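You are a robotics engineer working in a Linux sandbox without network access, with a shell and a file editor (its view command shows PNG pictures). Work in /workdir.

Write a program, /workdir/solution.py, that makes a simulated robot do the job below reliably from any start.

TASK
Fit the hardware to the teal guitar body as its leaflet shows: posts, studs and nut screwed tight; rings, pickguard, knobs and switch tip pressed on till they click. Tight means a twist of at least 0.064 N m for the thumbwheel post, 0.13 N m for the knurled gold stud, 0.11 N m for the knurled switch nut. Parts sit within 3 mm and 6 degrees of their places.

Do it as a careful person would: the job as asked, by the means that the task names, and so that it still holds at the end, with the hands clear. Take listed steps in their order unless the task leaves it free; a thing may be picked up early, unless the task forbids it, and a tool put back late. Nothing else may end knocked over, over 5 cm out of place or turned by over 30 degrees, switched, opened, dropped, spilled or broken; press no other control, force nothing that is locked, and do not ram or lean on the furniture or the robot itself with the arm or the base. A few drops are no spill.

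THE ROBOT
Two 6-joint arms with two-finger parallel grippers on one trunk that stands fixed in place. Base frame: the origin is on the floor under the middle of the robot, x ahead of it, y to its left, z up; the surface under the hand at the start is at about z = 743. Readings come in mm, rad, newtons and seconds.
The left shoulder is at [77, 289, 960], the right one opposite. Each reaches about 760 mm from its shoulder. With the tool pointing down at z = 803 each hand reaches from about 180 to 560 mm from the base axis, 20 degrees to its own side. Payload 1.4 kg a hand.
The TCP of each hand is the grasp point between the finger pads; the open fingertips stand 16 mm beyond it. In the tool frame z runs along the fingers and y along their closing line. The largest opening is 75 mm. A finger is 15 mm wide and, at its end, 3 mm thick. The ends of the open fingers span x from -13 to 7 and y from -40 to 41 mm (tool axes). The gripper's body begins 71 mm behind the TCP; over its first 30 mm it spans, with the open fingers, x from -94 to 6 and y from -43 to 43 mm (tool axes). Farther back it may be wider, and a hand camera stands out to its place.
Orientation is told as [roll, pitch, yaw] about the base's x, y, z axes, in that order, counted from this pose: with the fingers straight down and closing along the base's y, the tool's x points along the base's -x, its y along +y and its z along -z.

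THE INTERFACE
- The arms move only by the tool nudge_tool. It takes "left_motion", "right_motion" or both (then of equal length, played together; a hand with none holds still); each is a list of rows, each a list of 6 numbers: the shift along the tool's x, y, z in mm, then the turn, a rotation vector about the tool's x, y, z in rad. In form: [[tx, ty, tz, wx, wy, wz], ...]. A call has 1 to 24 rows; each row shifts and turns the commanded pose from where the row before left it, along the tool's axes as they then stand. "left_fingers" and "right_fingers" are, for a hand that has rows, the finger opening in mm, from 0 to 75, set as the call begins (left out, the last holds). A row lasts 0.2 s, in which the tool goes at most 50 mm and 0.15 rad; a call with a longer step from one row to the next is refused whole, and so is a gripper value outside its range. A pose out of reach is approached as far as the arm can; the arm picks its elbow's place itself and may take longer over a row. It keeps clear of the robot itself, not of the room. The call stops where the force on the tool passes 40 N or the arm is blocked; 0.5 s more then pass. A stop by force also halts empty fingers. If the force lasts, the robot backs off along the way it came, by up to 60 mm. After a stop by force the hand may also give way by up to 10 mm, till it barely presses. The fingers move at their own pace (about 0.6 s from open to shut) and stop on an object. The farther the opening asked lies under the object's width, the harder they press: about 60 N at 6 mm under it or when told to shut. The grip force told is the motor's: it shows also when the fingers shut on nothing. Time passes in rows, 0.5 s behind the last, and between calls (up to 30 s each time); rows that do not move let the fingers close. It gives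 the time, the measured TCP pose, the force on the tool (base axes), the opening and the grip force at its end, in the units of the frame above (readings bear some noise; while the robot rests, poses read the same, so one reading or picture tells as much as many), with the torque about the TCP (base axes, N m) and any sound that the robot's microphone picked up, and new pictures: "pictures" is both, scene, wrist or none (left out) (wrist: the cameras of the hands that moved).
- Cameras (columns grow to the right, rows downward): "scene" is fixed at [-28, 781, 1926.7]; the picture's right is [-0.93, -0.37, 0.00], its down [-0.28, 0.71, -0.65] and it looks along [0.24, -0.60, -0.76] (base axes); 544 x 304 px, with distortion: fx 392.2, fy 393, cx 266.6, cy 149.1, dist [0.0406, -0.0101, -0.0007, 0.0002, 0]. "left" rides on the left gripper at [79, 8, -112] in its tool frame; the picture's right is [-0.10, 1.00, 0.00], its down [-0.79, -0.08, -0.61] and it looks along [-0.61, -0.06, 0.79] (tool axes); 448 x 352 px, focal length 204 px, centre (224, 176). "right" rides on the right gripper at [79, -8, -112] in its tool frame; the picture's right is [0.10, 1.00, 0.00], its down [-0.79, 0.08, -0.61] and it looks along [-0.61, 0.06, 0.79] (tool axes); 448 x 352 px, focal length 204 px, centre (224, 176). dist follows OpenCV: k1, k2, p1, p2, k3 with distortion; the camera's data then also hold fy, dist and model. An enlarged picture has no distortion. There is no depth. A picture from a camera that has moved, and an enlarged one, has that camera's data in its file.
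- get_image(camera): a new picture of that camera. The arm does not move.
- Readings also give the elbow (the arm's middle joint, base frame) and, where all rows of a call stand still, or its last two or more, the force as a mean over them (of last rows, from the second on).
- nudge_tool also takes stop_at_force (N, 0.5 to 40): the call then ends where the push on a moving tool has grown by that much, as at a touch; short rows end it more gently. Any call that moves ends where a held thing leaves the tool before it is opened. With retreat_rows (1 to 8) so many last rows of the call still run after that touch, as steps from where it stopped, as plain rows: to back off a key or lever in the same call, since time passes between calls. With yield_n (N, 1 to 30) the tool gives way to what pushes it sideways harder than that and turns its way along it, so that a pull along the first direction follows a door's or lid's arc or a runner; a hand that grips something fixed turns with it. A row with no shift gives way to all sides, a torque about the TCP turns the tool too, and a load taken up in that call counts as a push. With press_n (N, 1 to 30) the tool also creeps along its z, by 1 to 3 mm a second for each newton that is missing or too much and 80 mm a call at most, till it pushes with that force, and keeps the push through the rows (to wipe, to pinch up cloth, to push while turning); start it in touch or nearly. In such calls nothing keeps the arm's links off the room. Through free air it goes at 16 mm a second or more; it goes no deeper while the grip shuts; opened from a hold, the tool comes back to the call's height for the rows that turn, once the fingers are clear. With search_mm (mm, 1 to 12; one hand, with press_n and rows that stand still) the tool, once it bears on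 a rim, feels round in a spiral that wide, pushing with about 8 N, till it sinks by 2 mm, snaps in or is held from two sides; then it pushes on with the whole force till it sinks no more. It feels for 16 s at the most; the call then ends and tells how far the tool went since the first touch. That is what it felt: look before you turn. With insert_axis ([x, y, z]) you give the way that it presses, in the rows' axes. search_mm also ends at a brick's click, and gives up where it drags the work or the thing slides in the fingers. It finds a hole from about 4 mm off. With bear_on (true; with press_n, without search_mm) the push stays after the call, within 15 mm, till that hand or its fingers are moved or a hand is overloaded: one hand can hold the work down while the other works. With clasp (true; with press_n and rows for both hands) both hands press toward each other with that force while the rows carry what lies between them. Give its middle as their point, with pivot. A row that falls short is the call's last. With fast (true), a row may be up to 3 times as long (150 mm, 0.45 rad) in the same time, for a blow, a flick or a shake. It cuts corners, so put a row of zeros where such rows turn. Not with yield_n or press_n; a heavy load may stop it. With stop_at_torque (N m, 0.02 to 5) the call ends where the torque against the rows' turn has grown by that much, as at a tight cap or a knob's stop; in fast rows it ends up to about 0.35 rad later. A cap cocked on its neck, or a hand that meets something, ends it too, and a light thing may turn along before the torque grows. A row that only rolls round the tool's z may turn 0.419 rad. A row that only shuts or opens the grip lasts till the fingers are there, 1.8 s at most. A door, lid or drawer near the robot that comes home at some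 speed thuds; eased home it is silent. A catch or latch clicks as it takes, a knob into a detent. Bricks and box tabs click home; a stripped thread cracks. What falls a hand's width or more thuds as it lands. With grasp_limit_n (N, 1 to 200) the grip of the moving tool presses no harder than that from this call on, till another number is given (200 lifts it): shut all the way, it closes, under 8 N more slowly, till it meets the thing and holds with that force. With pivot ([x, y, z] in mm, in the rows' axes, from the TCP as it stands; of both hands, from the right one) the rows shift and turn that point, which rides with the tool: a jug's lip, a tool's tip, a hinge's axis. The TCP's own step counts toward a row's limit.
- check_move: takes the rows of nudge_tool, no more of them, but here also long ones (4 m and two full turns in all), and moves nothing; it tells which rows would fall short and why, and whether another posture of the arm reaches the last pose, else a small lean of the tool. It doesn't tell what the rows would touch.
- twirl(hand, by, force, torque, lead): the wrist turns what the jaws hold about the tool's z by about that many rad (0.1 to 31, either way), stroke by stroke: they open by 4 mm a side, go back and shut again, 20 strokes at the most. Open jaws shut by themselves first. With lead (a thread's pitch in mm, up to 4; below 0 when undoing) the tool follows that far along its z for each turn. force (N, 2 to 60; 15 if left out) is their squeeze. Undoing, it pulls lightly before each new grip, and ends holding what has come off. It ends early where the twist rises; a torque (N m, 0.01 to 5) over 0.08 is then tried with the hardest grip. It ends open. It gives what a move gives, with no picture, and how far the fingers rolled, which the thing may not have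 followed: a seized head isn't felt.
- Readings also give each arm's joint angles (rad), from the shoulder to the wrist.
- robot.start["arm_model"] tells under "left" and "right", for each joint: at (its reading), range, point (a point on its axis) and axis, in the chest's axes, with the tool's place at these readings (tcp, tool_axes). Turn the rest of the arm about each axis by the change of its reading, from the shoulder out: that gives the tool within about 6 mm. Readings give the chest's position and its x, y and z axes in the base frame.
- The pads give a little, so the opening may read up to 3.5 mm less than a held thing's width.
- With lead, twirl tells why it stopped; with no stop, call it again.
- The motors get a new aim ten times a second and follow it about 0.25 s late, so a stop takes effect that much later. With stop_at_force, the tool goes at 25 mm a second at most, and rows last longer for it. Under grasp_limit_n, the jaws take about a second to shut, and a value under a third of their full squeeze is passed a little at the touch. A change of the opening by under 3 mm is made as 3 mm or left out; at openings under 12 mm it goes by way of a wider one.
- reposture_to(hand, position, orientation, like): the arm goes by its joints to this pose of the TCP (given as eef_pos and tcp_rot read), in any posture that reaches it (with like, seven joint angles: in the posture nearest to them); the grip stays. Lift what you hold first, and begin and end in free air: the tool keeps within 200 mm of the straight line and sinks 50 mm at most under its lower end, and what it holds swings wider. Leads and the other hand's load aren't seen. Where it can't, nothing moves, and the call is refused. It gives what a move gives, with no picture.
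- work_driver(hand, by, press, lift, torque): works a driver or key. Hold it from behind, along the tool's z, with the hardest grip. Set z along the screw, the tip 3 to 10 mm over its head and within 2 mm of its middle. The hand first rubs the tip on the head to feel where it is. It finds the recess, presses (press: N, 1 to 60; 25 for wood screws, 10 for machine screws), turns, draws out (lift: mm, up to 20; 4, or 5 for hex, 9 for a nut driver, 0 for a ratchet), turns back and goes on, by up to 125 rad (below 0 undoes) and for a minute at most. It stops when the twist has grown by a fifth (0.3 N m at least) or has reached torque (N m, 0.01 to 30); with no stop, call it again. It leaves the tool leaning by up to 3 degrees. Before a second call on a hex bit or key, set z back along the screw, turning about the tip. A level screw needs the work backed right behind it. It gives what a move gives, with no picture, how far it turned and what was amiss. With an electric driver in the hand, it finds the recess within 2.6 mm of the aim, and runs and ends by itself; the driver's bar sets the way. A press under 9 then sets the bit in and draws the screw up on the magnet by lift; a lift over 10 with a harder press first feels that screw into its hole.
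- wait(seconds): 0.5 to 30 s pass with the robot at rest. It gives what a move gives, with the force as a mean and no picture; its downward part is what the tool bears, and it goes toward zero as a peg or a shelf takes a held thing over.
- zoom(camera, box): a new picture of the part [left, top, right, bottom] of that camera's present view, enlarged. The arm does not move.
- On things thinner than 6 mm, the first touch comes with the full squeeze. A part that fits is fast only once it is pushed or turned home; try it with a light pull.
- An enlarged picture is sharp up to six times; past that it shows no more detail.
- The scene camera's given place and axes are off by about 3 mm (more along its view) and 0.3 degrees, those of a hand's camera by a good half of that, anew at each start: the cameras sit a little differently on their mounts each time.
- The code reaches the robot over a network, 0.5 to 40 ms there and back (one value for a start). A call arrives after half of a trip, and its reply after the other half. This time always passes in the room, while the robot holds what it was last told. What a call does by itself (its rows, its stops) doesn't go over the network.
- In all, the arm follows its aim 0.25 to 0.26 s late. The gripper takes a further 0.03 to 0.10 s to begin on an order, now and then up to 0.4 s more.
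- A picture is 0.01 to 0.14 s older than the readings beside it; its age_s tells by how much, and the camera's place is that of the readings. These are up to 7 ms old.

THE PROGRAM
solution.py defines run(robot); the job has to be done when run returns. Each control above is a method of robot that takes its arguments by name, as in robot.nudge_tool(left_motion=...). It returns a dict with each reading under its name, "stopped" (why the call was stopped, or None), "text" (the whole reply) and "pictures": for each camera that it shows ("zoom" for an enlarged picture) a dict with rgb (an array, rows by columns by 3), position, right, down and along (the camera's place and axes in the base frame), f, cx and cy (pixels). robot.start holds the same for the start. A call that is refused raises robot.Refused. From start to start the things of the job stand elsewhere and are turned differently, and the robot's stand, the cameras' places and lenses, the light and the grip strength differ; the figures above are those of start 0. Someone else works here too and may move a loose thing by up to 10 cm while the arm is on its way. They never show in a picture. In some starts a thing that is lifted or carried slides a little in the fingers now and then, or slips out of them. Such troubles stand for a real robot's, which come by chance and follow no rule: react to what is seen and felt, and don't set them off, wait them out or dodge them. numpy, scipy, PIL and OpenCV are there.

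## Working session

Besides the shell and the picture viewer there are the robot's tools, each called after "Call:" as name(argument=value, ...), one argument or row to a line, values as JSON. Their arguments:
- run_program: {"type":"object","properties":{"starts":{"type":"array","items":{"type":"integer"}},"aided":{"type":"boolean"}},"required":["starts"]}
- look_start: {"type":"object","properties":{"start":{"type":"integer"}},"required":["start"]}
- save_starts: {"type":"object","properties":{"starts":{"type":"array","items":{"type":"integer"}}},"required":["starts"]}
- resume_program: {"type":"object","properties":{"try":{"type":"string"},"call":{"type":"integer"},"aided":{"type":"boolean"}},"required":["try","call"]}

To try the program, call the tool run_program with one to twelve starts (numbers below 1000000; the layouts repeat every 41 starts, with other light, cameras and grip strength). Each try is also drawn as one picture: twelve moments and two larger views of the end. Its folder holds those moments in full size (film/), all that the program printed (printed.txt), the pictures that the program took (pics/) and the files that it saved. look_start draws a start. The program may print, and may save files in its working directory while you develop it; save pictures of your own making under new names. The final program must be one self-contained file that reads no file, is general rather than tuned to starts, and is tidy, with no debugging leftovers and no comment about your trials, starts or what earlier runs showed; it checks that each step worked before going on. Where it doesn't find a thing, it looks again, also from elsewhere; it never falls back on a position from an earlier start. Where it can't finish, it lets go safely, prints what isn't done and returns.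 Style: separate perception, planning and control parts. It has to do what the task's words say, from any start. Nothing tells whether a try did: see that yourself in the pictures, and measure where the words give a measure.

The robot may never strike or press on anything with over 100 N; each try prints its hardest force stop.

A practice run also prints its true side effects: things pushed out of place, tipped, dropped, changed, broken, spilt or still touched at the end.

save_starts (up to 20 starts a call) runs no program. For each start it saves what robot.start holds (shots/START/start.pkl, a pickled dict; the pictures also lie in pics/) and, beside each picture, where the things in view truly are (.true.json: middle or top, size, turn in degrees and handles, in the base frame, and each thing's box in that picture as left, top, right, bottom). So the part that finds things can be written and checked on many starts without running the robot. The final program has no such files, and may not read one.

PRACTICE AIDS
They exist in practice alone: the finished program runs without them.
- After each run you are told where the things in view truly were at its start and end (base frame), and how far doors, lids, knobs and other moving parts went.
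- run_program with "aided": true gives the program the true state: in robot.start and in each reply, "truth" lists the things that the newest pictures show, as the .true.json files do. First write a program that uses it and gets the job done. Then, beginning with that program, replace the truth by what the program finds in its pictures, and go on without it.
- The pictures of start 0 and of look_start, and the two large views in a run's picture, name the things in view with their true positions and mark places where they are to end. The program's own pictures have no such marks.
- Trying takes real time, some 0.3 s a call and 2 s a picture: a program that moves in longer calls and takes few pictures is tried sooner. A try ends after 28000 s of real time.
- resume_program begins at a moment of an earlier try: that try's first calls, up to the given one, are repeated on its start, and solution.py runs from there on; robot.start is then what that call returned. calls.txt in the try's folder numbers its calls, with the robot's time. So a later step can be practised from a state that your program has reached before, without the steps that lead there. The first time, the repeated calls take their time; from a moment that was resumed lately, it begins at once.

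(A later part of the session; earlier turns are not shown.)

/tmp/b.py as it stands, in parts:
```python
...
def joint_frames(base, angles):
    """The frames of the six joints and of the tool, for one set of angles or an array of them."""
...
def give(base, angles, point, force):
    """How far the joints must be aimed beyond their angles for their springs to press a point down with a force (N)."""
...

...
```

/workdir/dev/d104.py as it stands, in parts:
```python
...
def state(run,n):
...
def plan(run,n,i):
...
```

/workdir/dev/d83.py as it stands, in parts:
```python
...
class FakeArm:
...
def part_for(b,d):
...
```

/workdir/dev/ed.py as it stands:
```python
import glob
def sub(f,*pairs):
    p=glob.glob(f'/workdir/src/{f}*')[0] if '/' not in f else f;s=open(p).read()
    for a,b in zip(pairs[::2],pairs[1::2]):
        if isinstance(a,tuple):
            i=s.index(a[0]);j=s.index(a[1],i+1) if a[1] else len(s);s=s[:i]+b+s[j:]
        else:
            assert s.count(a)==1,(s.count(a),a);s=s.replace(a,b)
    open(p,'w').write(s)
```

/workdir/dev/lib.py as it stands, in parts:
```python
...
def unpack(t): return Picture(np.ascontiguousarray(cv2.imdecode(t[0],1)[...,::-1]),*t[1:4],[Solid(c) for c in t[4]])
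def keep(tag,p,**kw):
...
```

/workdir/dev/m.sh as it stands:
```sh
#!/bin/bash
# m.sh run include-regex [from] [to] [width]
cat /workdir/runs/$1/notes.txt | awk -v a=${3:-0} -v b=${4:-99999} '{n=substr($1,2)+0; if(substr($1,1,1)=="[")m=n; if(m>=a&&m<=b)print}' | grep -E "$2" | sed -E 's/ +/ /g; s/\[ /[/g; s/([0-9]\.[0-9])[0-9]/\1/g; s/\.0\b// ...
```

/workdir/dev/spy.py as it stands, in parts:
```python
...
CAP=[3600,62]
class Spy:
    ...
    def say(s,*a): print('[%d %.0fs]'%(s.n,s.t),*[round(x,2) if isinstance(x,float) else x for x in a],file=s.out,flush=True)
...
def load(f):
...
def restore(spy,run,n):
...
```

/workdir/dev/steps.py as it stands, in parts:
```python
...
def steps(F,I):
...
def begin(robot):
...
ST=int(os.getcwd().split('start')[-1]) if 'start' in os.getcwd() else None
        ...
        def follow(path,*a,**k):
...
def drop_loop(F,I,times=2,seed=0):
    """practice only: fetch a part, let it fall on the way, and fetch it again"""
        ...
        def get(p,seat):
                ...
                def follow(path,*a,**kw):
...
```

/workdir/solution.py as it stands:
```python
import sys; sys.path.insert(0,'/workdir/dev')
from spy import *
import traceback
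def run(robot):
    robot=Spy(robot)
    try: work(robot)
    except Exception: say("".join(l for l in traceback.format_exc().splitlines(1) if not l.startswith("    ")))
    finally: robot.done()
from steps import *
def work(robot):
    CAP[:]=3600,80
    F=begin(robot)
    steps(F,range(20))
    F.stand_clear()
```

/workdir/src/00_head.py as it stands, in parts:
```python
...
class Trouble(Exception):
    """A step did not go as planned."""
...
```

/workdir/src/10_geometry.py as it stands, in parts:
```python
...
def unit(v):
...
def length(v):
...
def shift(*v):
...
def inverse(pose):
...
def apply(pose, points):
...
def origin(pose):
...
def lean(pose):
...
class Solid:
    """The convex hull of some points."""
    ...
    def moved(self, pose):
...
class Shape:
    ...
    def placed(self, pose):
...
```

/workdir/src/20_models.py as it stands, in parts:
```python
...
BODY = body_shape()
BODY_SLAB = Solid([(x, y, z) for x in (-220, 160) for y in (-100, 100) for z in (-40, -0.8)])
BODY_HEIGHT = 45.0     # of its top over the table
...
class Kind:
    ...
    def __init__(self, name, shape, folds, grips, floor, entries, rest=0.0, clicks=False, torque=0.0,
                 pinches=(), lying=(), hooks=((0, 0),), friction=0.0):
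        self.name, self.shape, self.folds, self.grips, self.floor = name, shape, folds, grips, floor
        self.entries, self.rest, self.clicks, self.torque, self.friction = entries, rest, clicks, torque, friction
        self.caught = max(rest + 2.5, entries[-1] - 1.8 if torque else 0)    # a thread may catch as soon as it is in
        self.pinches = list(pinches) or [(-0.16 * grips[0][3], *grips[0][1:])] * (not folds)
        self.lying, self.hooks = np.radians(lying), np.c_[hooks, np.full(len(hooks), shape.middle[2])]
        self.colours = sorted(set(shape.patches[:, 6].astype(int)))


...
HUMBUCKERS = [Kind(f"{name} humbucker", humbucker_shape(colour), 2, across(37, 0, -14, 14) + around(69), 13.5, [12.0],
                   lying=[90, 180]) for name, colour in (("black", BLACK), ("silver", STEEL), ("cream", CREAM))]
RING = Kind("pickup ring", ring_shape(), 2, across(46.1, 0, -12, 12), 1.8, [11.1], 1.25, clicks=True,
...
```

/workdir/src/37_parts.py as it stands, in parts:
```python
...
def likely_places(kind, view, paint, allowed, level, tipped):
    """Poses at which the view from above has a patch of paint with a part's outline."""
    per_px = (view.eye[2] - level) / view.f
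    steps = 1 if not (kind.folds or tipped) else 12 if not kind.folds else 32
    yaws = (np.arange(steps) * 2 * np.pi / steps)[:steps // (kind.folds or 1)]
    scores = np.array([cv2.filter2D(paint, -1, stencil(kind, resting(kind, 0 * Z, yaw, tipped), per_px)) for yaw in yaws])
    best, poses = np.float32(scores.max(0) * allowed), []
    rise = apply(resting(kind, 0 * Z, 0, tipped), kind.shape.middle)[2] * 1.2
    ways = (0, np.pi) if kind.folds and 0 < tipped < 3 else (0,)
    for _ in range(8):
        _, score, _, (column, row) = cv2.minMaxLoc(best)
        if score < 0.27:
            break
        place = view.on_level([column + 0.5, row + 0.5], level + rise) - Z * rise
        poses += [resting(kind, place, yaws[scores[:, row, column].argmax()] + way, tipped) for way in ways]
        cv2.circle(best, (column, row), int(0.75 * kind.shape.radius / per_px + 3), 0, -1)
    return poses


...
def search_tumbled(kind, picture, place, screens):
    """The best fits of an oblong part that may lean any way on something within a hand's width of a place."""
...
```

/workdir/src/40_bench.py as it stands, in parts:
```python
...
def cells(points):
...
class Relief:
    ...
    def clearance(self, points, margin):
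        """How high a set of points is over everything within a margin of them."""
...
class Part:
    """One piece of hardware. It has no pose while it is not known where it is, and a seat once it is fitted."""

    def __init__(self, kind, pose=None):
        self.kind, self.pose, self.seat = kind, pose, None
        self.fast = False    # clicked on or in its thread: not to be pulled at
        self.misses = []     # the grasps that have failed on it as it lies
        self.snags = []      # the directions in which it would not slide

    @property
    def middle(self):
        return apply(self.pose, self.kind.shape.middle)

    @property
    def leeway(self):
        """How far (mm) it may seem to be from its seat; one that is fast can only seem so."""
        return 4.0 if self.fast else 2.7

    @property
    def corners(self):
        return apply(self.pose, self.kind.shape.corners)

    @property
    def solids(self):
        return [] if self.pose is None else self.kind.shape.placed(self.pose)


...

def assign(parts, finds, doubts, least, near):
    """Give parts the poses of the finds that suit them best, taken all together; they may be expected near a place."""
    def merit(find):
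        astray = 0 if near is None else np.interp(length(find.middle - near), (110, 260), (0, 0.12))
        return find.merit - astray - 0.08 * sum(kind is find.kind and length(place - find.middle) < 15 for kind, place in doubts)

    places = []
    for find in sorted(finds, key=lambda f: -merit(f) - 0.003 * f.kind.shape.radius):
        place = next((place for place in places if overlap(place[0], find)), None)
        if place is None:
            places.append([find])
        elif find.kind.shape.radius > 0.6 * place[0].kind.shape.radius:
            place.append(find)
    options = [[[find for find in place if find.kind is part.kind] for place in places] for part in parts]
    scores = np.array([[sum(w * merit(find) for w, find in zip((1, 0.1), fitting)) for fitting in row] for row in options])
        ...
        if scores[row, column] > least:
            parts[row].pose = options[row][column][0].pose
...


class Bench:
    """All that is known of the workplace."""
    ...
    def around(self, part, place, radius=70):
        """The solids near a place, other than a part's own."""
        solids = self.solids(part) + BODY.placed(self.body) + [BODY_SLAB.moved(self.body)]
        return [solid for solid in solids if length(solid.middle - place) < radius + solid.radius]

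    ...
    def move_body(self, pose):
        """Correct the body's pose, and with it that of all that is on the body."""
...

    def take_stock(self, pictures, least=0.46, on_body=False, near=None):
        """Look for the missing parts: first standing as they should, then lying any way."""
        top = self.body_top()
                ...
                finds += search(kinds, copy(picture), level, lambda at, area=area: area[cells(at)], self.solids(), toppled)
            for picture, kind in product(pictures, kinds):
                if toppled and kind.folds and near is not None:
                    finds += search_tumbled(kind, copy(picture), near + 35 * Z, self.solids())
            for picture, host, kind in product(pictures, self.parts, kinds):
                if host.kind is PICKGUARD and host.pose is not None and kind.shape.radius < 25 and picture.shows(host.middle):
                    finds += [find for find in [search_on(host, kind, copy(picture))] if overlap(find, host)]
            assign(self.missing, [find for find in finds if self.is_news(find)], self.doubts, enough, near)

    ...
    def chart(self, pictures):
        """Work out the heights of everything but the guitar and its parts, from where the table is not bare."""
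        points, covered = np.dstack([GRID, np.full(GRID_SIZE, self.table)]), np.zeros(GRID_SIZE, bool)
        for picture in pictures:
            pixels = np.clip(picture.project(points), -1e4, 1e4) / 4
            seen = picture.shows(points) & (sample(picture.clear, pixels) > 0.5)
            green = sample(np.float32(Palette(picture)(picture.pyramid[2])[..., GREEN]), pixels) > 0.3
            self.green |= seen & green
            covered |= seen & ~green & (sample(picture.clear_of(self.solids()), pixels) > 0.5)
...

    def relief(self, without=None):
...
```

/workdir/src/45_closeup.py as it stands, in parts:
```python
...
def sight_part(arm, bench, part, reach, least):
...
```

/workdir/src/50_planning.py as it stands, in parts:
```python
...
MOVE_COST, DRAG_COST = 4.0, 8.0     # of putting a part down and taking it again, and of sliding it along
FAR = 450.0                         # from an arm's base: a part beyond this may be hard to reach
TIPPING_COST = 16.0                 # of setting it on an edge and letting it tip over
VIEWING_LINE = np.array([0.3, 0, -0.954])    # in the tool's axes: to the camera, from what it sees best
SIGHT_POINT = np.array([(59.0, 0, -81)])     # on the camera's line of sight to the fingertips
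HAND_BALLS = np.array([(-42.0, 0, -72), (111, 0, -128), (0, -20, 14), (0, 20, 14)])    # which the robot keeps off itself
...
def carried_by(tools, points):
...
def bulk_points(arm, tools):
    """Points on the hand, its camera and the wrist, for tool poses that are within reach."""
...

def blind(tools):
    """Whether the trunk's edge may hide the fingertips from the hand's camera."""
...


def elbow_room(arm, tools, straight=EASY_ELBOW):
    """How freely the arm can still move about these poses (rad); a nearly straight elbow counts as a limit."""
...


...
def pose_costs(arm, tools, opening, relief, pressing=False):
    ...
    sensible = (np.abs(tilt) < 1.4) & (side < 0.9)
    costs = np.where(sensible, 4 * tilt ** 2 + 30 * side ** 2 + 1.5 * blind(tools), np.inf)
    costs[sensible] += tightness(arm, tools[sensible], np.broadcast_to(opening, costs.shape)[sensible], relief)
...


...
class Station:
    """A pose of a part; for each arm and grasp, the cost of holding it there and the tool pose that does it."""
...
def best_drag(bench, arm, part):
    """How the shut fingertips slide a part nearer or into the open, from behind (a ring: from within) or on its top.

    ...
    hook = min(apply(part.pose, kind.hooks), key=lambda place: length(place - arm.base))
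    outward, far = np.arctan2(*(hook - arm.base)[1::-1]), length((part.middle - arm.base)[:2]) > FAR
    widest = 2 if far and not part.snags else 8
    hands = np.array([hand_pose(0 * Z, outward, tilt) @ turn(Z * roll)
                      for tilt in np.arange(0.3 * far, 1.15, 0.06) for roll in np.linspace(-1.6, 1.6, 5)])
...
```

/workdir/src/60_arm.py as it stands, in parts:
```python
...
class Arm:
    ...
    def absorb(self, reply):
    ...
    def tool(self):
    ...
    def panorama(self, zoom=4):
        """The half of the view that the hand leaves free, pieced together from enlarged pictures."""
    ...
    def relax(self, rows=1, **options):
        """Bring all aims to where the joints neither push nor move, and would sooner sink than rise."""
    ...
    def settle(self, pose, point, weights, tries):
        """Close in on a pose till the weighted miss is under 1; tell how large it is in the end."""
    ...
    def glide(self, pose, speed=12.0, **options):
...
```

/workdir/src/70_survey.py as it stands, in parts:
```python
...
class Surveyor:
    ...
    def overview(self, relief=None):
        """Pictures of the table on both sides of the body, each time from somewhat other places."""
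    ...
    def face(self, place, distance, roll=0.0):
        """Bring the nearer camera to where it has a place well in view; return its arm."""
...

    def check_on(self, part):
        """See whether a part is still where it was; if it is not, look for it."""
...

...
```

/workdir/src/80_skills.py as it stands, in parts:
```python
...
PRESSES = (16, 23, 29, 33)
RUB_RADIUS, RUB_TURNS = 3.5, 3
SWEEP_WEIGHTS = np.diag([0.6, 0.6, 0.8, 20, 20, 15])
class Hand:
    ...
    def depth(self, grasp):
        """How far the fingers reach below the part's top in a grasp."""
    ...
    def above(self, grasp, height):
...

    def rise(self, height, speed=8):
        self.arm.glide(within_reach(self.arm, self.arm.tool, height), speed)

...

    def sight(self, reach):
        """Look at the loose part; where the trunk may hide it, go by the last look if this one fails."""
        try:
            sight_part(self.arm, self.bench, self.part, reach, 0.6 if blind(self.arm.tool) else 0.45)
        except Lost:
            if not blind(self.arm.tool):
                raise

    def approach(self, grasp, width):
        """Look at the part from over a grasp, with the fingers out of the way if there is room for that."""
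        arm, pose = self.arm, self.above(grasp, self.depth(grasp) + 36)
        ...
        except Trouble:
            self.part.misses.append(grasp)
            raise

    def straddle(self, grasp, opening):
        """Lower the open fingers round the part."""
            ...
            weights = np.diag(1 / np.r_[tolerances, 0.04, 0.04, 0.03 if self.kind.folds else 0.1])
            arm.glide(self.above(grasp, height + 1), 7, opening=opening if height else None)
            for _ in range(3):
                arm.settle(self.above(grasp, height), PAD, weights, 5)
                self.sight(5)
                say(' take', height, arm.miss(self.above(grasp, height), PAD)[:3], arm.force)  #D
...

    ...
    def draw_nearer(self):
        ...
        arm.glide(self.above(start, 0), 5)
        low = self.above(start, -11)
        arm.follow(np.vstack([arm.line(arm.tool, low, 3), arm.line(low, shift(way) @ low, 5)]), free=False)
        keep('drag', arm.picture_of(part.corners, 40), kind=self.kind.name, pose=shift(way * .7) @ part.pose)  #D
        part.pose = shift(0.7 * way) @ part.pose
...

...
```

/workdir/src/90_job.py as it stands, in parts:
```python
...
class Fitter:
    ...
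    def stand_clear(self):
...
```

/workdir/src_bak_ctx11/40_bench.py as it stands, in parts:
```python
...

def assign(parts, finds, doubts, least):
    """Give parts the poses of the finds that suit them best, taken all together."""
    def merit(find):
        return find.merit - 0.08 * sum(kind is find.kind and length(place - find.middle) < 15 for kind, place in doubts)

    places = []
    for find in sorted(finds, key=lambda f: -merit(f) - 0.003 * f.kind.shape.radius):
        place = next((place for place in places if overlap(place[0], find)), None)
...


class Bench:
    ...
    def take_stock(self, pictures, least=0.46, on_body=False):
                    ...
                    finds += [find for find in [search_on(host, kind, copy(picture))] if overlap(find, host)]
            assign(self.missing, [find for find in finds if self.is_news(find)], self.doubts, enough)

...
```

View /workdir/runs/041_start38/film.png

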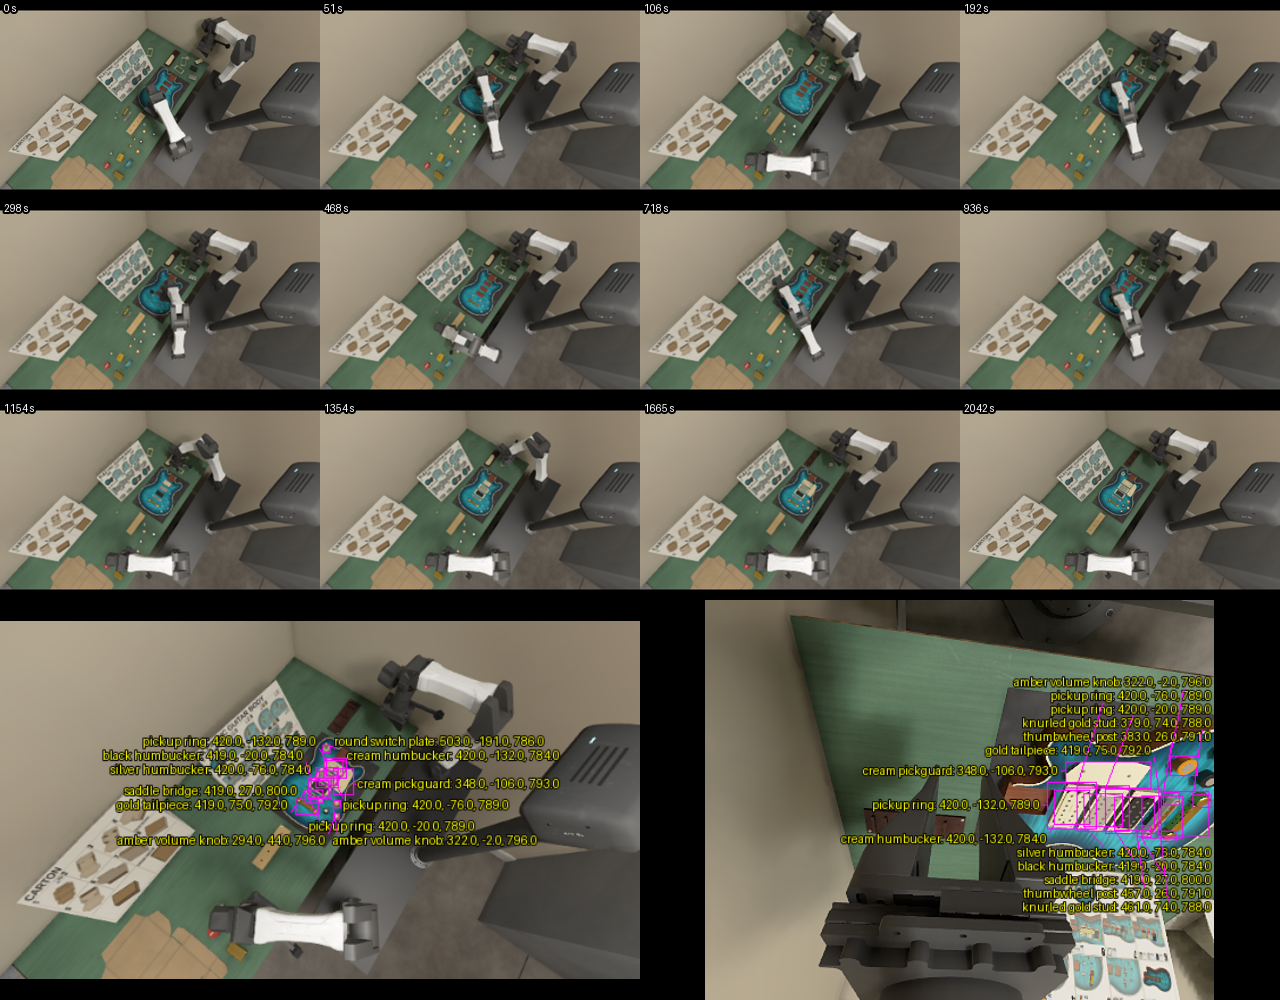

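```bash
cd /workdir/dev && cat > d138.py <<'E'
from d104 import *
F,_=state('041_start38',1200);b=F.bench;arm=F.robot.right
C={c[0]:c for c in load('/workdir/runs/041_start38/calls.pkl')}
print('body',six(b.body),'err',arm.errors)
for x in (250,350,450,550,650): i=cells(np.r_[x,0])[0];print(x,GRID[i][b.ground[i]>1200][:,1].max(),GRID[i][b.green[i]][:,1].min(),end='; ')
for n in (1194,1196,1198,1202,1209,1211):
    if 'right_eef_pos' not in C[n][4]: continue
    arm.absorb(C[n][4]);P=bulk_points(arm,arm.tool[None])[0];k=P[:,1].argmin();print('\n',n,P[k],k-len(BULK_POINTS),[origin(f).round() for f in joint_frames(arm.base,arm.angles)[3:6]],end='')
print(WRIST_POINTS[k-len(BULK_POINTS)])
for st in (31,32,33,34,35,36,37,39,40,68,71):
    r='041_start%d'%st;b=restore(None,r,min(int(re.findall(r'state_(\d+)',f)[0]) for f in glob.glob(f'/workdir/runs/{r}/state_*.pkl'))).bench
    print(st,[round(apply(inverse(b.body),np.r_[x,max(GRID[cells(np.r_[x,0])[0]][b.ground[cells(np.r_[x,0])[0]]>1200][:,1],default=0),740])[0]) for x in (350,450,550)],end='')
E
python d138.py 2>&1 | head -c 2500
```

```text
body [422.5  -84.48 784.48   0.04   0.21 -91.41] err [-0.02  0.   -0.    0.01 -0.02  0.02 -0.    0.    0.   -0.    0.   -0.   -0.  ]
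250 898.0 -554.0; 350 898.0 -556.0; 450 898.0 -558.0; 550 898.0 -560.0; 650 898.0 -564.0; 
 1194 [ 558.89 -541.96  943.42] 0 [array([ 494., -480., 1000.]), array([ 483., -475.,  927.]), array([ 483., -475.,  927.])]
 1196 [ 541.53 -568.11  951.72] 0 [array([ 479., -502., 1007.]), array([ 470., -497.,  934.]), array([ 470., -497.,  934.])]
 1198 [ 543.46 -570.06  948.61] 0 [array([ 483., -504., 1007.]), array([ 471., -498.,  934.]), array([ 471., -498.,  934.])]
 1202 [ 543.12 -570.2   942.41] 0 [array([ 482., -504.,  999.]), array([ 471., -499.,  926.]), array([ 471., -499.,  926.])]
 1209 [ 543.18 -570.56  942.84] 0 [array([ 483., -505., 1001.]), array([ 471., -499.,  928.]), array([ 471., -499.,  928.])]
 1211 [ 551.91 -572.8   929.77] 0 [array([ 497., -510.,  995.]), array([ 479., -501.,  924.]), array([ 479., -501.,  924.])][-92. -33.  42.]
31 [-1174, -1173, -1173]32 [-1182, -1186, -1189]33 [-1013, -1010, -1007]34 [-1085, -1089, -1093]35 [-1131, -1133, -1134]36 [-983, -986, -989]37 [-985, -989, -992]39 [-1073, -1072, -1071]40 [-1072, -1071, -1070]68 [-1086, -1089, -1092]71 [-976, -976, -976]
```

```bash
cd /workdir/dev && cat > d138.py <<'E'
from d104 import *
F,D=state('041_start38',1200);b=F.bench;arm=F.robot.right
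print([(y,int(b.ground[cells(np.r_[543,y])])) for y in range(-540,-600,-6)])
for d in D:
    if 1180<d['n']<1212 and d['tag']=='part': print(d['n'],six(d['pose']).round(1),six(d['tool']@DOWN).round(1),round(bulk_points(arm,d['tool'][None])[0][:,1].min()))
E
python d138.py 2>&1 | head -c 2500; ./m.sh 041_start38 "part|attit" 1181 1197
```

```text
[(-540, 739), (-546, 739), (-552, 739), (-558, 739), (-564, 1339), (-570, 1339), (-576, 1339), (-582, 1339), (-588, 1339), (-594, 1339)]
1185 [ 410.4 -492.5  746.2    0.8   -0.3    1.2] [ 410.9 -491.8  806.3  -25.2   14.1   81.5] -531
1190 [ 409.2 -492.7  746.     0.9   -2.3    1.7] [ 411.3 -492.4  802.5   -2.5   18.    16.3] -534
1192 [ 409.8 -491.9  746.7    3.3   -6.6    1.2] [ 410.  -492.   773.3   -2.4   18.2   16.3] -534
1195 [ 409.9 -491.2  745.9   10.7  -10.8    1.9] [ 408.4 -492.3  771.8   -0.1   11.5   16. ] -543
1197 [ 409.8 -490.9  745.9   14.4  -10.6    1.5] [ 408.5 -494.   772.5    6.4    5.8   16.9] -568
1204 [ 410.2 -493.8  748.3   14.2  -12.2    1.3] [ 410.5 -487.6  764.5    9.9    5.    19. ] -570
1210 [ 409.5 -493.2  746.    15.6   -6.1    2.3] [ 409.  -486.5  767.7   10.6    5.4   19.2] -571
[1181 1287s] part sup 0.9 hue 1 merit 0.9 moved [-0 0.1 0.2 ] lean 0 z 785
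[1185 1300s] attitude [(0.3, 0.9, 64), (0, 0.9, 57)]
[1185 1300s] part sup 0.9 hue 1 merit 0.9 moved [-2.4 0.3 1.1 ] lean 0 z 746.2
[1190 1312s] attitude [(0.1, 0.9, 56), (0, 0.9, 52)]
[1190 1312s] part sup 0.9 hue 1 merit 0.9 moved [-1.1 -0.1 -0.1] lean 0 z 746
[1192 1318s] part sup 0.8 hue 1 merit 0.8 moved [0.4 0.7 0.6] lean 0.1 z 746.6
[1195 1320s] part sup 0.8 hue 1 merit 0.8 moved [0 0.4 -0.7] lean 0.2 z 745.9
[1197 1321s] part sup 0.9 hue 0.9 merit 0.9 moved [-0 0.2 -0] lean 0.3 z 745.8
```

```bash
cd /workdir/runs && for f in 03[345789]*/notes.txt 04[01]*/notes.txt; do awk -v r=${f%/*} '/CHECKPOINT/{exit} /assigned/{s=$0; sub(/.*assigned /,"",s); m=s; sub(/ \[.*/,"",m); n=split(m,a," "); if($NF>0.2||a[n]<0.66) printf "%s %s %s; ", substr(r,10),m,$NF}' $f; done | head -c 3000
```

```text
1 bridge 0.84 3.11; 6 switch plate 1.05 0.22; 7 switch plate 0.99 0.36; 8 switch plate 1.02 0.23; 8 switch nut 0.58 1.63; 9 pickup ring 0.67 1.06; 9 switch plate 0.99 0.22; 14 switch plate 0.98 0.31; 17 switch plate 0.83 0.68; 3 thumbwheel post 0.61 2.05; 3 switch plate 0.56 0.04; 8 switch plate 1.03 0.23; 8 switch nut 0.58 1.63; 9 switch plate 1.04 0.23; 11 thumbwheel post 0.66 1.57; 12 pickup ring 0.62 0.09; 12 switch plate 0.77 0.45; 14 switch plate 1.0 0.58; 14 switch nut 0.69 0.38; 15 gold stud 0.78 0.32; 15 amber knob 1.01 3.13; 15 switch nut 0.78 0.28; 16 cream humbucker 0.64 0.03; 17 switch plate 0.84 0.68; 2 gold stud 0.74 0.63; 2 switch plate 1.03 0.27; 3 thumbwheel post 0.52 2.04; 3 switch plate 0.57 0.01; 12 pickup ring 0.61 0.09; 12 switch plate 0.81 0.45; 20 switch nut 0.75 0.36; 27 amber knob 0.86 3.13; 27 switch plate 0.89 0.26; 28 thumbwheel post 0.6 1.56; 11 thumbwheel post 0.64 1.57; 15 gold stud 0.82 0.32; 15 amber knob 0.9 3.12; 17 switch plate 0.85 0.69; 28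 thumbwheel post 0.67 1.56; 30 pickup ring 0.49 1.06; 43 switch plate 1.01 0.27; 44 thumbwheel post 0.59 2.05; 48 switch plate 1.01 0.37; 55 switch plate 0.99 0.31; 58 switch plate 0.9 0.69; 44 thumbwheel post 0.59 2.05; 44 black knob 0.89 3.13; 47 switch plate 1.01 0.22; 49 switch plate 1.03 0.23; 50 switch plate 0.99 0.23; 52 thumbwheel post 0.78 1.57; 53 pickup ring 0.63 0.09; 53 switch plate 0.83 0.45; 33 pickup ring 0.59 0.01; 33 switch plate 0.98 0.4; 35 bridge 0.78 1.47; 35 black knob 0.87 3.13; 38 switch plate 1.01 0.3; 39 tailpiece 0.76 3.04; 68 switch plate 0.98 0.25; 
```

```bash
cd /workdir/dev && python - <<'E'
from ed import sub
sub('20','''BODY_SLAB = Solid([(x, y, z) for x in (-220, 160) for y in (-100, 100) for z in (-40, -0.8)])''',
'''BODY_SLABS = [Solid([(x, y, z) for x, y in BODY_RIM if rear < x < front for z in (-40, -0.8)])
              for rear, front in ((-240, -15), (-30, 45), (30, 130))]''',
'''        self.colours = sorted(''','''        self.squat = np.ptp(shape.corners[:, :2], axis=0).max() > 1.5 * np.ptp(shape.corners[:, 2])
        self.colours = sorted(''',
'''                   lying=[90, 180]) for name, colour in (("black", BLACK), ("silver", STEEL), ("cream", CREAM))]''',
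'''                   lying=[90, 180], hooks=[(0, -14), (0, 14)])
              for name, colour in (("black", BLACK), ("silver", STEEL), ("cream", CREAM))]''')
sub('37','''    """Poses at which the view from above has a patch of paint with a part's outline."""''',
'''    """Poses at which the view from above has a patch of paint with a part's outline; the rims of vast patches come last."""''',
'''    for _ in range(8):
        _, score, _, (column, row) = cv2.minMaxLoc(best)
        if score < 0.27:
            break
''','''    _, labels, patches, _ = cv2.connectedComponentsWithStats(np.uint8(paint > 0.85))
    vast = (patches[labels, cv2.CC_STAT_AREA] * per_px ** 2 > 9000) & (labels > 0)
    best = np.where(vast, (best - 0.27) / 2.5, best - 0.27)
    for _ in range(8):
        _, score, _, (column, row) = cv2.minMaxLoc(best)
        if score <= 0:
            break
''')
sub('40','''        self.fast = False    # clicked on or in its thread: not to be pulled at
''','''        self.fast = False    # clicked on or in its thread: not to be pulled at
        self.touched = False
        self.lost_at = None
''','''    @property
    def solids(self):
        return [] if self.pose is None else self.kind.shape.placed(self.pose)
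''','''    @property
    def solids(self):
        return [] if self.pose is None else self.kind.shape.placed(self.pose)

    def lose(self):
        if self.pose is not None:
            self.pose, self.lost_at = None, self.middle

    def surprise(self, find):
        """How unlikely a find is to be this part, which stays near once it is known, and upright till it is touched."""
        if self.touched:
            return np.interp(length((find.middle - self.lost_at)[:2]), (110, 260), (0, 0.12))
        return 0.12 * (self.kind.squat and lean(find.pose) > 0.8)
''',
('def assign(','    places = []'),'''def assign(parts, finds, doubts, least):
    """Give parts the poses of the finds that suit them best, taken all together."""
    def merit(find):
        refuted = sum(kind is find.kind and length((place - find.middle)[:2]) < 8 + kind.shape.radius / 2 for kind, place in doubts)
        return find.merit - 0.08 * refuted - min((part.surprise(find) for part in parts if part.kind is find.kind), default=0)

''',
'[BODY_SLAB.moved(self.body)]','[slab.moved(self.body) for slab in BODY_SLABS]',
'''on_body=False, near=None):
        """Look for the missing parts: first standing as they should, then lying any way."""''',
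'''on_body=False, fallen=None):
        """Look for the missing parts: first standing as they should, then lying any way; a fallen one may even lean."""''',
'''            for picture, kind in product(pictures, kinds):
                if toppled and kind.folds and near is not None:
                    finds += search_tumbled(kind, copy(picture), near + 35 * Z, self.solids())
''','''            for picture in pictures:
                if toppled and fallen in self.missing and fallen.kind.folds:
                    place = np.r_[fallen.lost_at[:2], self.table + 35]
                    finds += search_tumbled(fallen.kind, copy(picture), place, self.solids())
''','self.doubts, enough, near)','self.doubts, enough)')
sub('50',('def blind(','def elbow_room'),'''def blind(tools, relief):
    """Whether the trunk's edge or the body may hide the fingertips from the hand's camera."""
    line = carried_by(tools, SIGHT_LINE)
    return TRUNK[cells(line[..., -1, :])] | (relief.clearance(line, 0) < 3)


''','''SIGHT_POINT = np.array([(59.0, 0, -81)])     # on the camera's line of sight to the fingertips''',
'''SIGHT_LINE = np.linspace((27, 0, -28), (59, 0, -81), 5)    # from the fingertips toward the camera''',
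'1.5 * blind(tools)','1.5 * blind(tools, relief)',
'''    outward, far = np.arctan2(*(hook - arm.base)[1::-1]), length((part.middle - arm.base)[:2]) > FAR
    widest = 2 if far and not part.snags else 8
''','''    outward, distance = np.arctan2(*(hook - arm.base)[1::-1]), length((part.middle - arm.base)[:2])
    far = distance > FAR
    widest = 2 if distance > (OUTERMOST if part.snags else FAR) else 8
''','''TIPPING_COST = 16.0                 # of setting it on an edge and letting it tip over
''','''OUTERMOST = 680.0                   # and one beyond this must not be pushed sideways, lest it get out of reach
''','''FAR = 450.0  ''','''TIPPING_COST = 16.0                 # of setting it on an edge and letting it tip over
FAR = 450.0  ''')
sub('70',('    def check_on(',None),'''    def confirms(self, part, roll, least):
        """Whether a closer look shows a part where it is thought to be."""
        with suppress(Trouble):
            sight_part(self.face(part.middle, 230, roll), self.robot.bench, part, 18, least)
            return True
        self.robot.bench.doubts.append((part.kind, part.middle))
        return False

    def check_on(self, part):
        """See whether a part is still where it was; if it is not, look for it."""
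        if part.pose is None or not self.confirms(part, 0, 0.55):
            del part.misses[-1:]
            self.look_for(part)

    def has_found(self, part, roll):
        """Straight edges can mimic an oblong part that is tipped over, so that one counts only if it is seen twice."""
        if part.pose is not None and part.kind.folds and lean(part.pose) > 0.5 and not self.confirms(part, roll, 0.45):
            part.pose = None
        return part.pose is not None

    def look_for(self, part):
        """Find a part again: first round the place where it was, from several sides, then all over the bench."""
        bench, pictures = self.robot.bench, []
        views = () if part.pose is None else ((330, 0, 0.7), (400, 1.3, 0.65), (400, -1.3, 0.6))
        part.lose()
        for distance, roll, least in views:
            with suppress(Trouble):
                pictures.append(self.face(np.r_[part.lost_at[:2], bench.table], distance, roll).panorama())
                keep('again', pictures[-1], G=bench.body)  #D
                bench.take_stock(pictures, least, on_body=True, fallen=part if part.touched else None)
            if self.has_found(part, 0 if roll else 0.8):
                return
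        pictures += self.overview(bench.relief())
        for each in bench.parts:
            if each.seat is None and not each.fast:
                each.lose()
        bench.take_stock(pictures, on_body=True)
        bench.chart(pictures)
        if not self.has_found(part, 0):
            raise Trouble(f"a {part.kind.name} is nowhere to be seen")
''')
sub('80',('    def sight(self, reach):','    def approach('),'''    def sight(self, reach):
        """Look at the loose part; where something may hide it, go by the last look if this one fails."""
        hidden = blind(self.arm.tool, self.bench.relief(self.part))
        try:
            sight_part(self.arm, self.bench, self.part, reach, 0.6 if hidden else 0.45)
        except Lost:
            if not hidden:
                raise

''','''            for _ in range(3):
                arm.settle(self.above(grasp, height), PAD, weights, 5)
''','''            for _ in range(3):
                arm.settle(self.safely_above(grasp, height), PAD, weights, 5)
''','arm.glide(self.above(grasp, height + 1), 7,','arm.glide(self.safely_above(grasp, height + 1), 7,',
'''    def rise(self''','''    def safely_above(self, grasp, height):
        """A pose over a grasp, unless the part has turned out to lie so that the hand has no room there."""
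        pose = self.above(grasp, height)
        if self.bench.relief(self.part).clearance(bulk_points(self.arm, pose), 2) < -12:
            raise Trouble(f"the hand has no room at the {self.kind.name}")
        return pose

    def rise(self''',
'''        self.part.misses.append(grasp)
        self.straddle(''','''        self.part.touched = True
        self.part.misses.append(grasp)
        self.straddle(''',
'''        low = self.above(start, -11)
        arm.follow(np.vstack([arm.line(arm.tool, low, 3), arm.line(low, shift(way) @ low, 5)]), free=False)
''','''        low, part.touched = self.above(start, -11), True
        down, along = arm.line(arm.tool, low, 2), arm.line(low, shift(way) @ low, 5)
        bearing = give(arm.base, down[-1], apply(low, PAD), DRAG_FORCE * (self.depth(start) < 1))
        arm.follow(np.vstack([down + np.linspace(0, bearing, len(down)), along + bearing]), free=False)
        say(' dragged', arm.force, origin(arm.tool) - origin(low))  #D
        if bearing.any():
            arm.relax(4)
''','''RUB_RADIUS,''','''DRAG_FORCE = 7.0     # N with which fingertips that cannot get behind a part bear on its top
RUB_RADIUS,''')
E
grep -n "RUB_RADIUS," ../src/80_skills.py; sed -n '/^def restore/,$p' spy.py; cat tr.py
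```

```text
9:RUB_RADIUS, RUB_TURNS = 3.5, 3
def restore(spy,run,n):
    class U(pickle.Unpickler):
        def persistent_load(s,i): return spy if i=='robot' else KINDS[i]
    R=U(open(f'/workdir/runs/{run}/state_{n}.pkl','rb')).load()
    if spy: spy.n=n
    return R
def truth(name): return [(t['centre'],t.get('tilt'),t.get('yaw'),t['foot_top_z']) for t in lib.SPY.truth or [] if name in t['name']]
"""tr.py run name from to : truth changes"""
from spy import *
run,nm,a,b=sys.argv[1:5];last={}
for n,name,kw,dt,r in load(f'/workdir/runs/{run}/calls.pkl'):
    for i,t in enumerate([t for t in r.get('truth') or [] if nm in t['name']]):
        if int(a)<=n<=int(b):
            v=np.array([*t['centre'],t.get('tilt') or 0,(t.get('yaw') or 0)*(not any(k in nm for k in('stud','post','knob','plate')))]);k=str(i)
            if k not in last or abs(v-last[k]).max()>float(os.environ.get('TH',.9)): print(n,k[-9:],*v.astype(int),end=' | ');last[k]=v
print()
```

```bash
cd /workdir/dev && sed -i "s/    if spy: spy.n=n/    for p in R.bench.parts: [p.__dict__.setdefault(k,v) for k,v in dict(touched=False,lost_at=None).items()]\n    if spy: spy.n=n/" spy.py && cat > d139.py <<'E'
from d104 import *
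import lib
for st in sys.argv[1:]:
    F,D=state('041_start'+st,160);b=F.bench;P=[unpack(d['pic']) for d in [d for d in D if d['tag']=='survey'][:8]];del D
    old=[(p.kind,p.middle,lean(p.pose)) for p in b.parts if p.pose is not None]
    L=[];lib.say=lambda*a:L.append(a);n=Bench(b.body);t=time.time();n.take_stock(P)
    d=[(min([(length(m-p.middle),abs(l-lean(p.pose))) for k,m,l in old if k is p.kind],default=(99,9)),p.kind.name) for p in n.parts if p.pose is not None]
    print(st,round(time.time()-t),'miss',[p.kind.name for p in n.missing],20-len(old),'diff',[(round(a),round(l,1),k) for (a,l),k in d if a>4 or l>.2],'low',[(a[1],round(float(a[2]),2)) for a in sorted(L,key=lambda a:a[2])[:2]],flush=True)
E
(python d139.py 35 > /tmp/a1 2>&1 & DBG=1 python - > /tmp/a2 2>&1 <<'E'
from d104 import *
plan('041_start40',1203,7)
del os.environ['DBG']
plan('041_start32',299,0)
F,D=state('041_start32',200);b=F.bench
for d in D:
    if d['tag']=='again' and d['n']<622: b.move_body(d['G'])
    if d['n'] in(299,301,306,529,621) and d['tag']=='part':
        p=part_for(b,d);print(blind(d['tool'],b.relief(p)))
        with suppress(Lost): sight_part(FakeArm(d),b,p,d['reach'],.45)
E
wait); cat /tmp/a1 /tmp/a2 | cut -c1-200 | head -c 4000
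```

```text
35 129 miss [] 0 diff [(527, 1.5, 'bridge'), (2, 3.1, 'black knob')] low [('bridge', 0.74), ('black knob', 0.78)]
-0.70 20: 9.2 gap 0 tilt 0.90 roll 4 worst 1.1
-0.70 40: 8.2 gap 0 tilt 0.90 roll 4 worst 1.1
-0.70 60: 7.2 gap 0 tilt 0.90 roll 4 worst 1.1
-0.35 20: 8.4 gap 0 tilt 0.90 roll 4 worst 1.0
-0.35 40: 7.4 gap 0 tilt 0.90 roll 4 worst 1.0
-0.35 60: 6.4 gap 0 tilt 0.90 roll 4 worst 1.0
0.00 20: 7.7 gap 0 tilt 0.90 roll 4 worst 1.0
0.00 40: 6.7 gap 0 tilt 0.90 roll 4 worst 1.0
0.00 60: 5.7 gap 0 tilt 0.90 roll 4 worst 1.0
0.35 20: 8.5 gap 0 tilt 0.90 roll 4 worst 1.1
0.35 40: 7.5 gap 0 tilt 0.90 roll 4 worst 1.1
0.35 60: 6.5 gap 0 tilt 0.90 roll 4 worst 1.1
0.70 20: 9.2 gap 0 tilt 0.90 roll 4 worst 1.1
0.70 40: 8.2 gap 0 tilt 0.90 roll 4 worst 1.1
0.70 60: 7.2 gap 0 tilt 0.90 roll 4 worst 1.1
drag silver humbucker 5.73 [-63.9   16.51   0.  ] tilt 0.89 side 0.78 [ 0.12 13.98 22.85]
1 s
drag thumbwheel post -0.13 [-23.94 -10.14   0.  ] tilt 0.96 side 0.34 [-4.37  7.08 -8.01]
drag thumbwheel post -0.13 [-23.94 -10.14   0.  ] tilt 0.96 side 0.34 [-4.37  7.08 -8.01]
1 s
False
  attitude [(1.6, 0.8, 31), (1.6, 0.81, 31), (2.1, 0.49, 1), (1.0, 0.55, 5), (0.0, 0.31, -18)]
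  part sup 0.81 hue 0.72 merit 0.77 moved [-0.58  1.29  0.9 ] lean 1.59 z 750.55
False
  part sup 0.58 hue 0.72 merit 0.56 moved [-0.18  0.59 -0.17] lean 1.6 z 750.53
True
  part sup 0.0 hue 0.72 merit 0.0 moved [0. 0. 0.] lean 1.6 z 750.52
False
  part sup 0.51 hue 0.72 merit 0.38 moved [-0.07  0.53  1.24] lean 1.59 z 751.25
False
  part sup 0.36 hue 0.72 merit 0.24 moved [-0.    0.22  0.2 ] lean 1.59 z 750.2
```

```bash
cd /workdir/dev && python - <<'E'
from ed import sub
sub('50',('def blind(','def elbow_room'),'''def blind(tools, places, relief):
    """Whether the trunk's edge or something on the bench may hide places from the hand's camera."""
    line = np.linspace(places, carried_by(tools, EYE)[..., 0, :], 13, axis=-2)[..., 3:10, :]
    return TRUNK[cells(line[..., -1, :])] | (relief.clearance(line, 0) < 3)


''','''SIGHT_LINE = np.linspace((27, 0, -28), (59, 0, -81), 5)    # from the fingertips toward the camera''',
'''EYE = np.array([(79.0, 0, -112)])''',
'''    costs = np.where(sensible, 4 * tilt ** 2 + 30 * side ** 2 + 1.5 * blind(tools, relief), np.inf)
''','''    costs = np.where(sensible, 4 * tilt ** 2 + 30 * side ** 2, np.inf)
    costs[sensible] += 1.5 * blind(tools[sensible], carried_by(tools[sensible], FINGERTIP).mean(-2), relief)
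''',
'''    far = length((part.middle - arm.base)[:2]) > FAR
    if np.isinf(taking) or (far and taking > DRAG_COST and taking > DRAG_COST + best_drag(bench, arm, part)[0]):
        return None
''','''    if np.isinf(taking):
        return None
    if taking > DRAG_COST and length((part.middle - arm.base)[:2]) > FAR:
        cost, _, way = best_drag(bench, arm, part)
        if taking > max(DRAG_COST + cost, 1 + Station(kind, shift(way) @ part.pose, arms, bench, relief).costs.min()):
            return None
''',
'''            if widest > 2:
                totals += min(Station(kind, shift(inward * span) @ part.pose, [arm], bench, surroundings).costs.min(), 12) - 6
''','''            if widest > 2 or not kind.folds:
                onward = shift(inward * (span if widest > 2 else 3 * span)) @ part.pose
                totals += (min(Station(kind, onward, [arm], bench, surroundings).costs.min(), 12) - 6) / (1 if widest > 2 else 2)
''')
sub('80','blind(self.arm.tool, self.bench.relief(self.part))','blind(self.arm.tool, self.part.middle, self.bench.relief(self.part))')
E
python - 2>&1 <<'E' | cut -c1-200 | head -c 3000
from d104 import *
os.environ['DBG']='1'
plan('041_start32',144,0)
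del os.environ['DBG']
plan('041_start32',299,0)
F,D=state('041_start32',200);b=F.bench
for d in D:
    if d['tag']=='again' and d['n']<622: b.move_body(d['G'])
    if d['n'] in(299,301,306,529,621) and d['tag']=='part':
        p=part_for(b,d);print(blind(d['tool'],p.middle,b.relief(p)))
E
cat head.txt - > ../solution.py <<'E'
from steps import *
def work(robot):
    CAP[:]=900,22
    L=ST%41
    lib.DRAG_FORCE={81:4,122:11}.get(ST,7)
    F=begin(robot)
    if L==40: drop_loop(F,[7],0)
    if L==32: steps(F,[0,1])
    if L==35: drop_loop(F,[5],0)
    if L==38: drop_loop(F,[17],0)
    F.stand_clear()
E
```

```text
-0.70 20: -0.6 gap 6 tilt 0.90 roll 0 worst 0.0
-0.35 20: -1.9 gap 6 tilt 0.90 roll 0 worst 0.0
0.00 20: -2.6 gap 6 tilt 0.84 roll 0 worst 0.0
0.35 20: -0.8 gap 7 tilt 0.84 roll 0 worst 0.0
0.70 20: 3.4 gap 7 tilt 0.84 roll 0 worst 0.0
drag thumbwheel post -2.57 [-23.87 -10.31   0.  ] tilt 0.84 side -0.74 [13.72  6.11 24.08]
plan thumbwheel post n 67 total 21.97 pick 9.26 put 4.17 right w 17.2 tilt 1.02 1.02 side 0.0 0.0 lean 0.0 0.0 from [697.72 -24.49 743.28] to 33 [498.   -94.   785.42] mins [9.72 9.26]
4 s
drag thumbwheel post -0.96 [-25.97  -1.32   0.  ] tilt 0.96 side 0.34 [-4.45 14.51 -4.19]
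drag thumbwheel post -0.96 [-25.97  -1.32   0.  ] tilt 0.96 side 0.34 [-4.45 14.51 -4.19]
1 s
False
False
True
True
True
```

```bash
cd /workdir/dev && python - 2>&1 <<'E' | cut -c1-200 | head -c 3000
from d104 import *
F,D=state('041_start32',200);b=F.bench
for d in D:
    if d['n'] in(144,177,243,299,525) and d['tag']=='part':
        p=part_for(b,d);p.pose=d['pose'];r=b.relief(p)
        print(d['n'],p.middle,[Station(POST,shift(-s*unit([24,10,0]))@p.pose,F.robot.arms,b,r).costs.min(1) for s in (0,13,26,40,60)])
E
```

```text
144 [697.7  -24.53 758.28] [array([9.72, 9.26]), array([10.98,  8.59]), array([8.7, inf]), array([4.86, 6.54]), array([4.05, 3.15])]
177 [675.77 -38.98 752.19] [array([inf, inf]), array([inf, inf]), array([inf, inf]), array([ inf, 7.14]), array([14.33,  3.54])]
243 [660.88 -45.22 751.7 ] [array([18.01,   inf]), array([18.48,  8.85]), array([18.65,  6.81]), array([18.47,  4.63]), array([12.8 ,  3.93])]
299 [645.94 -51.83 750.29] [array([ inf, 8.73]), array([inf, 7.7]), array([ inf, 4.61]), array([ inf, 3.64]), array([ inf, 9.07])]
525 [642.1  -65.31 749.68] [array([ inf, 7.35]), array([ inf, 7.95]), array([ inf, 4.77]), array([ inf, 6.81]), array([inf, inf])]
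```

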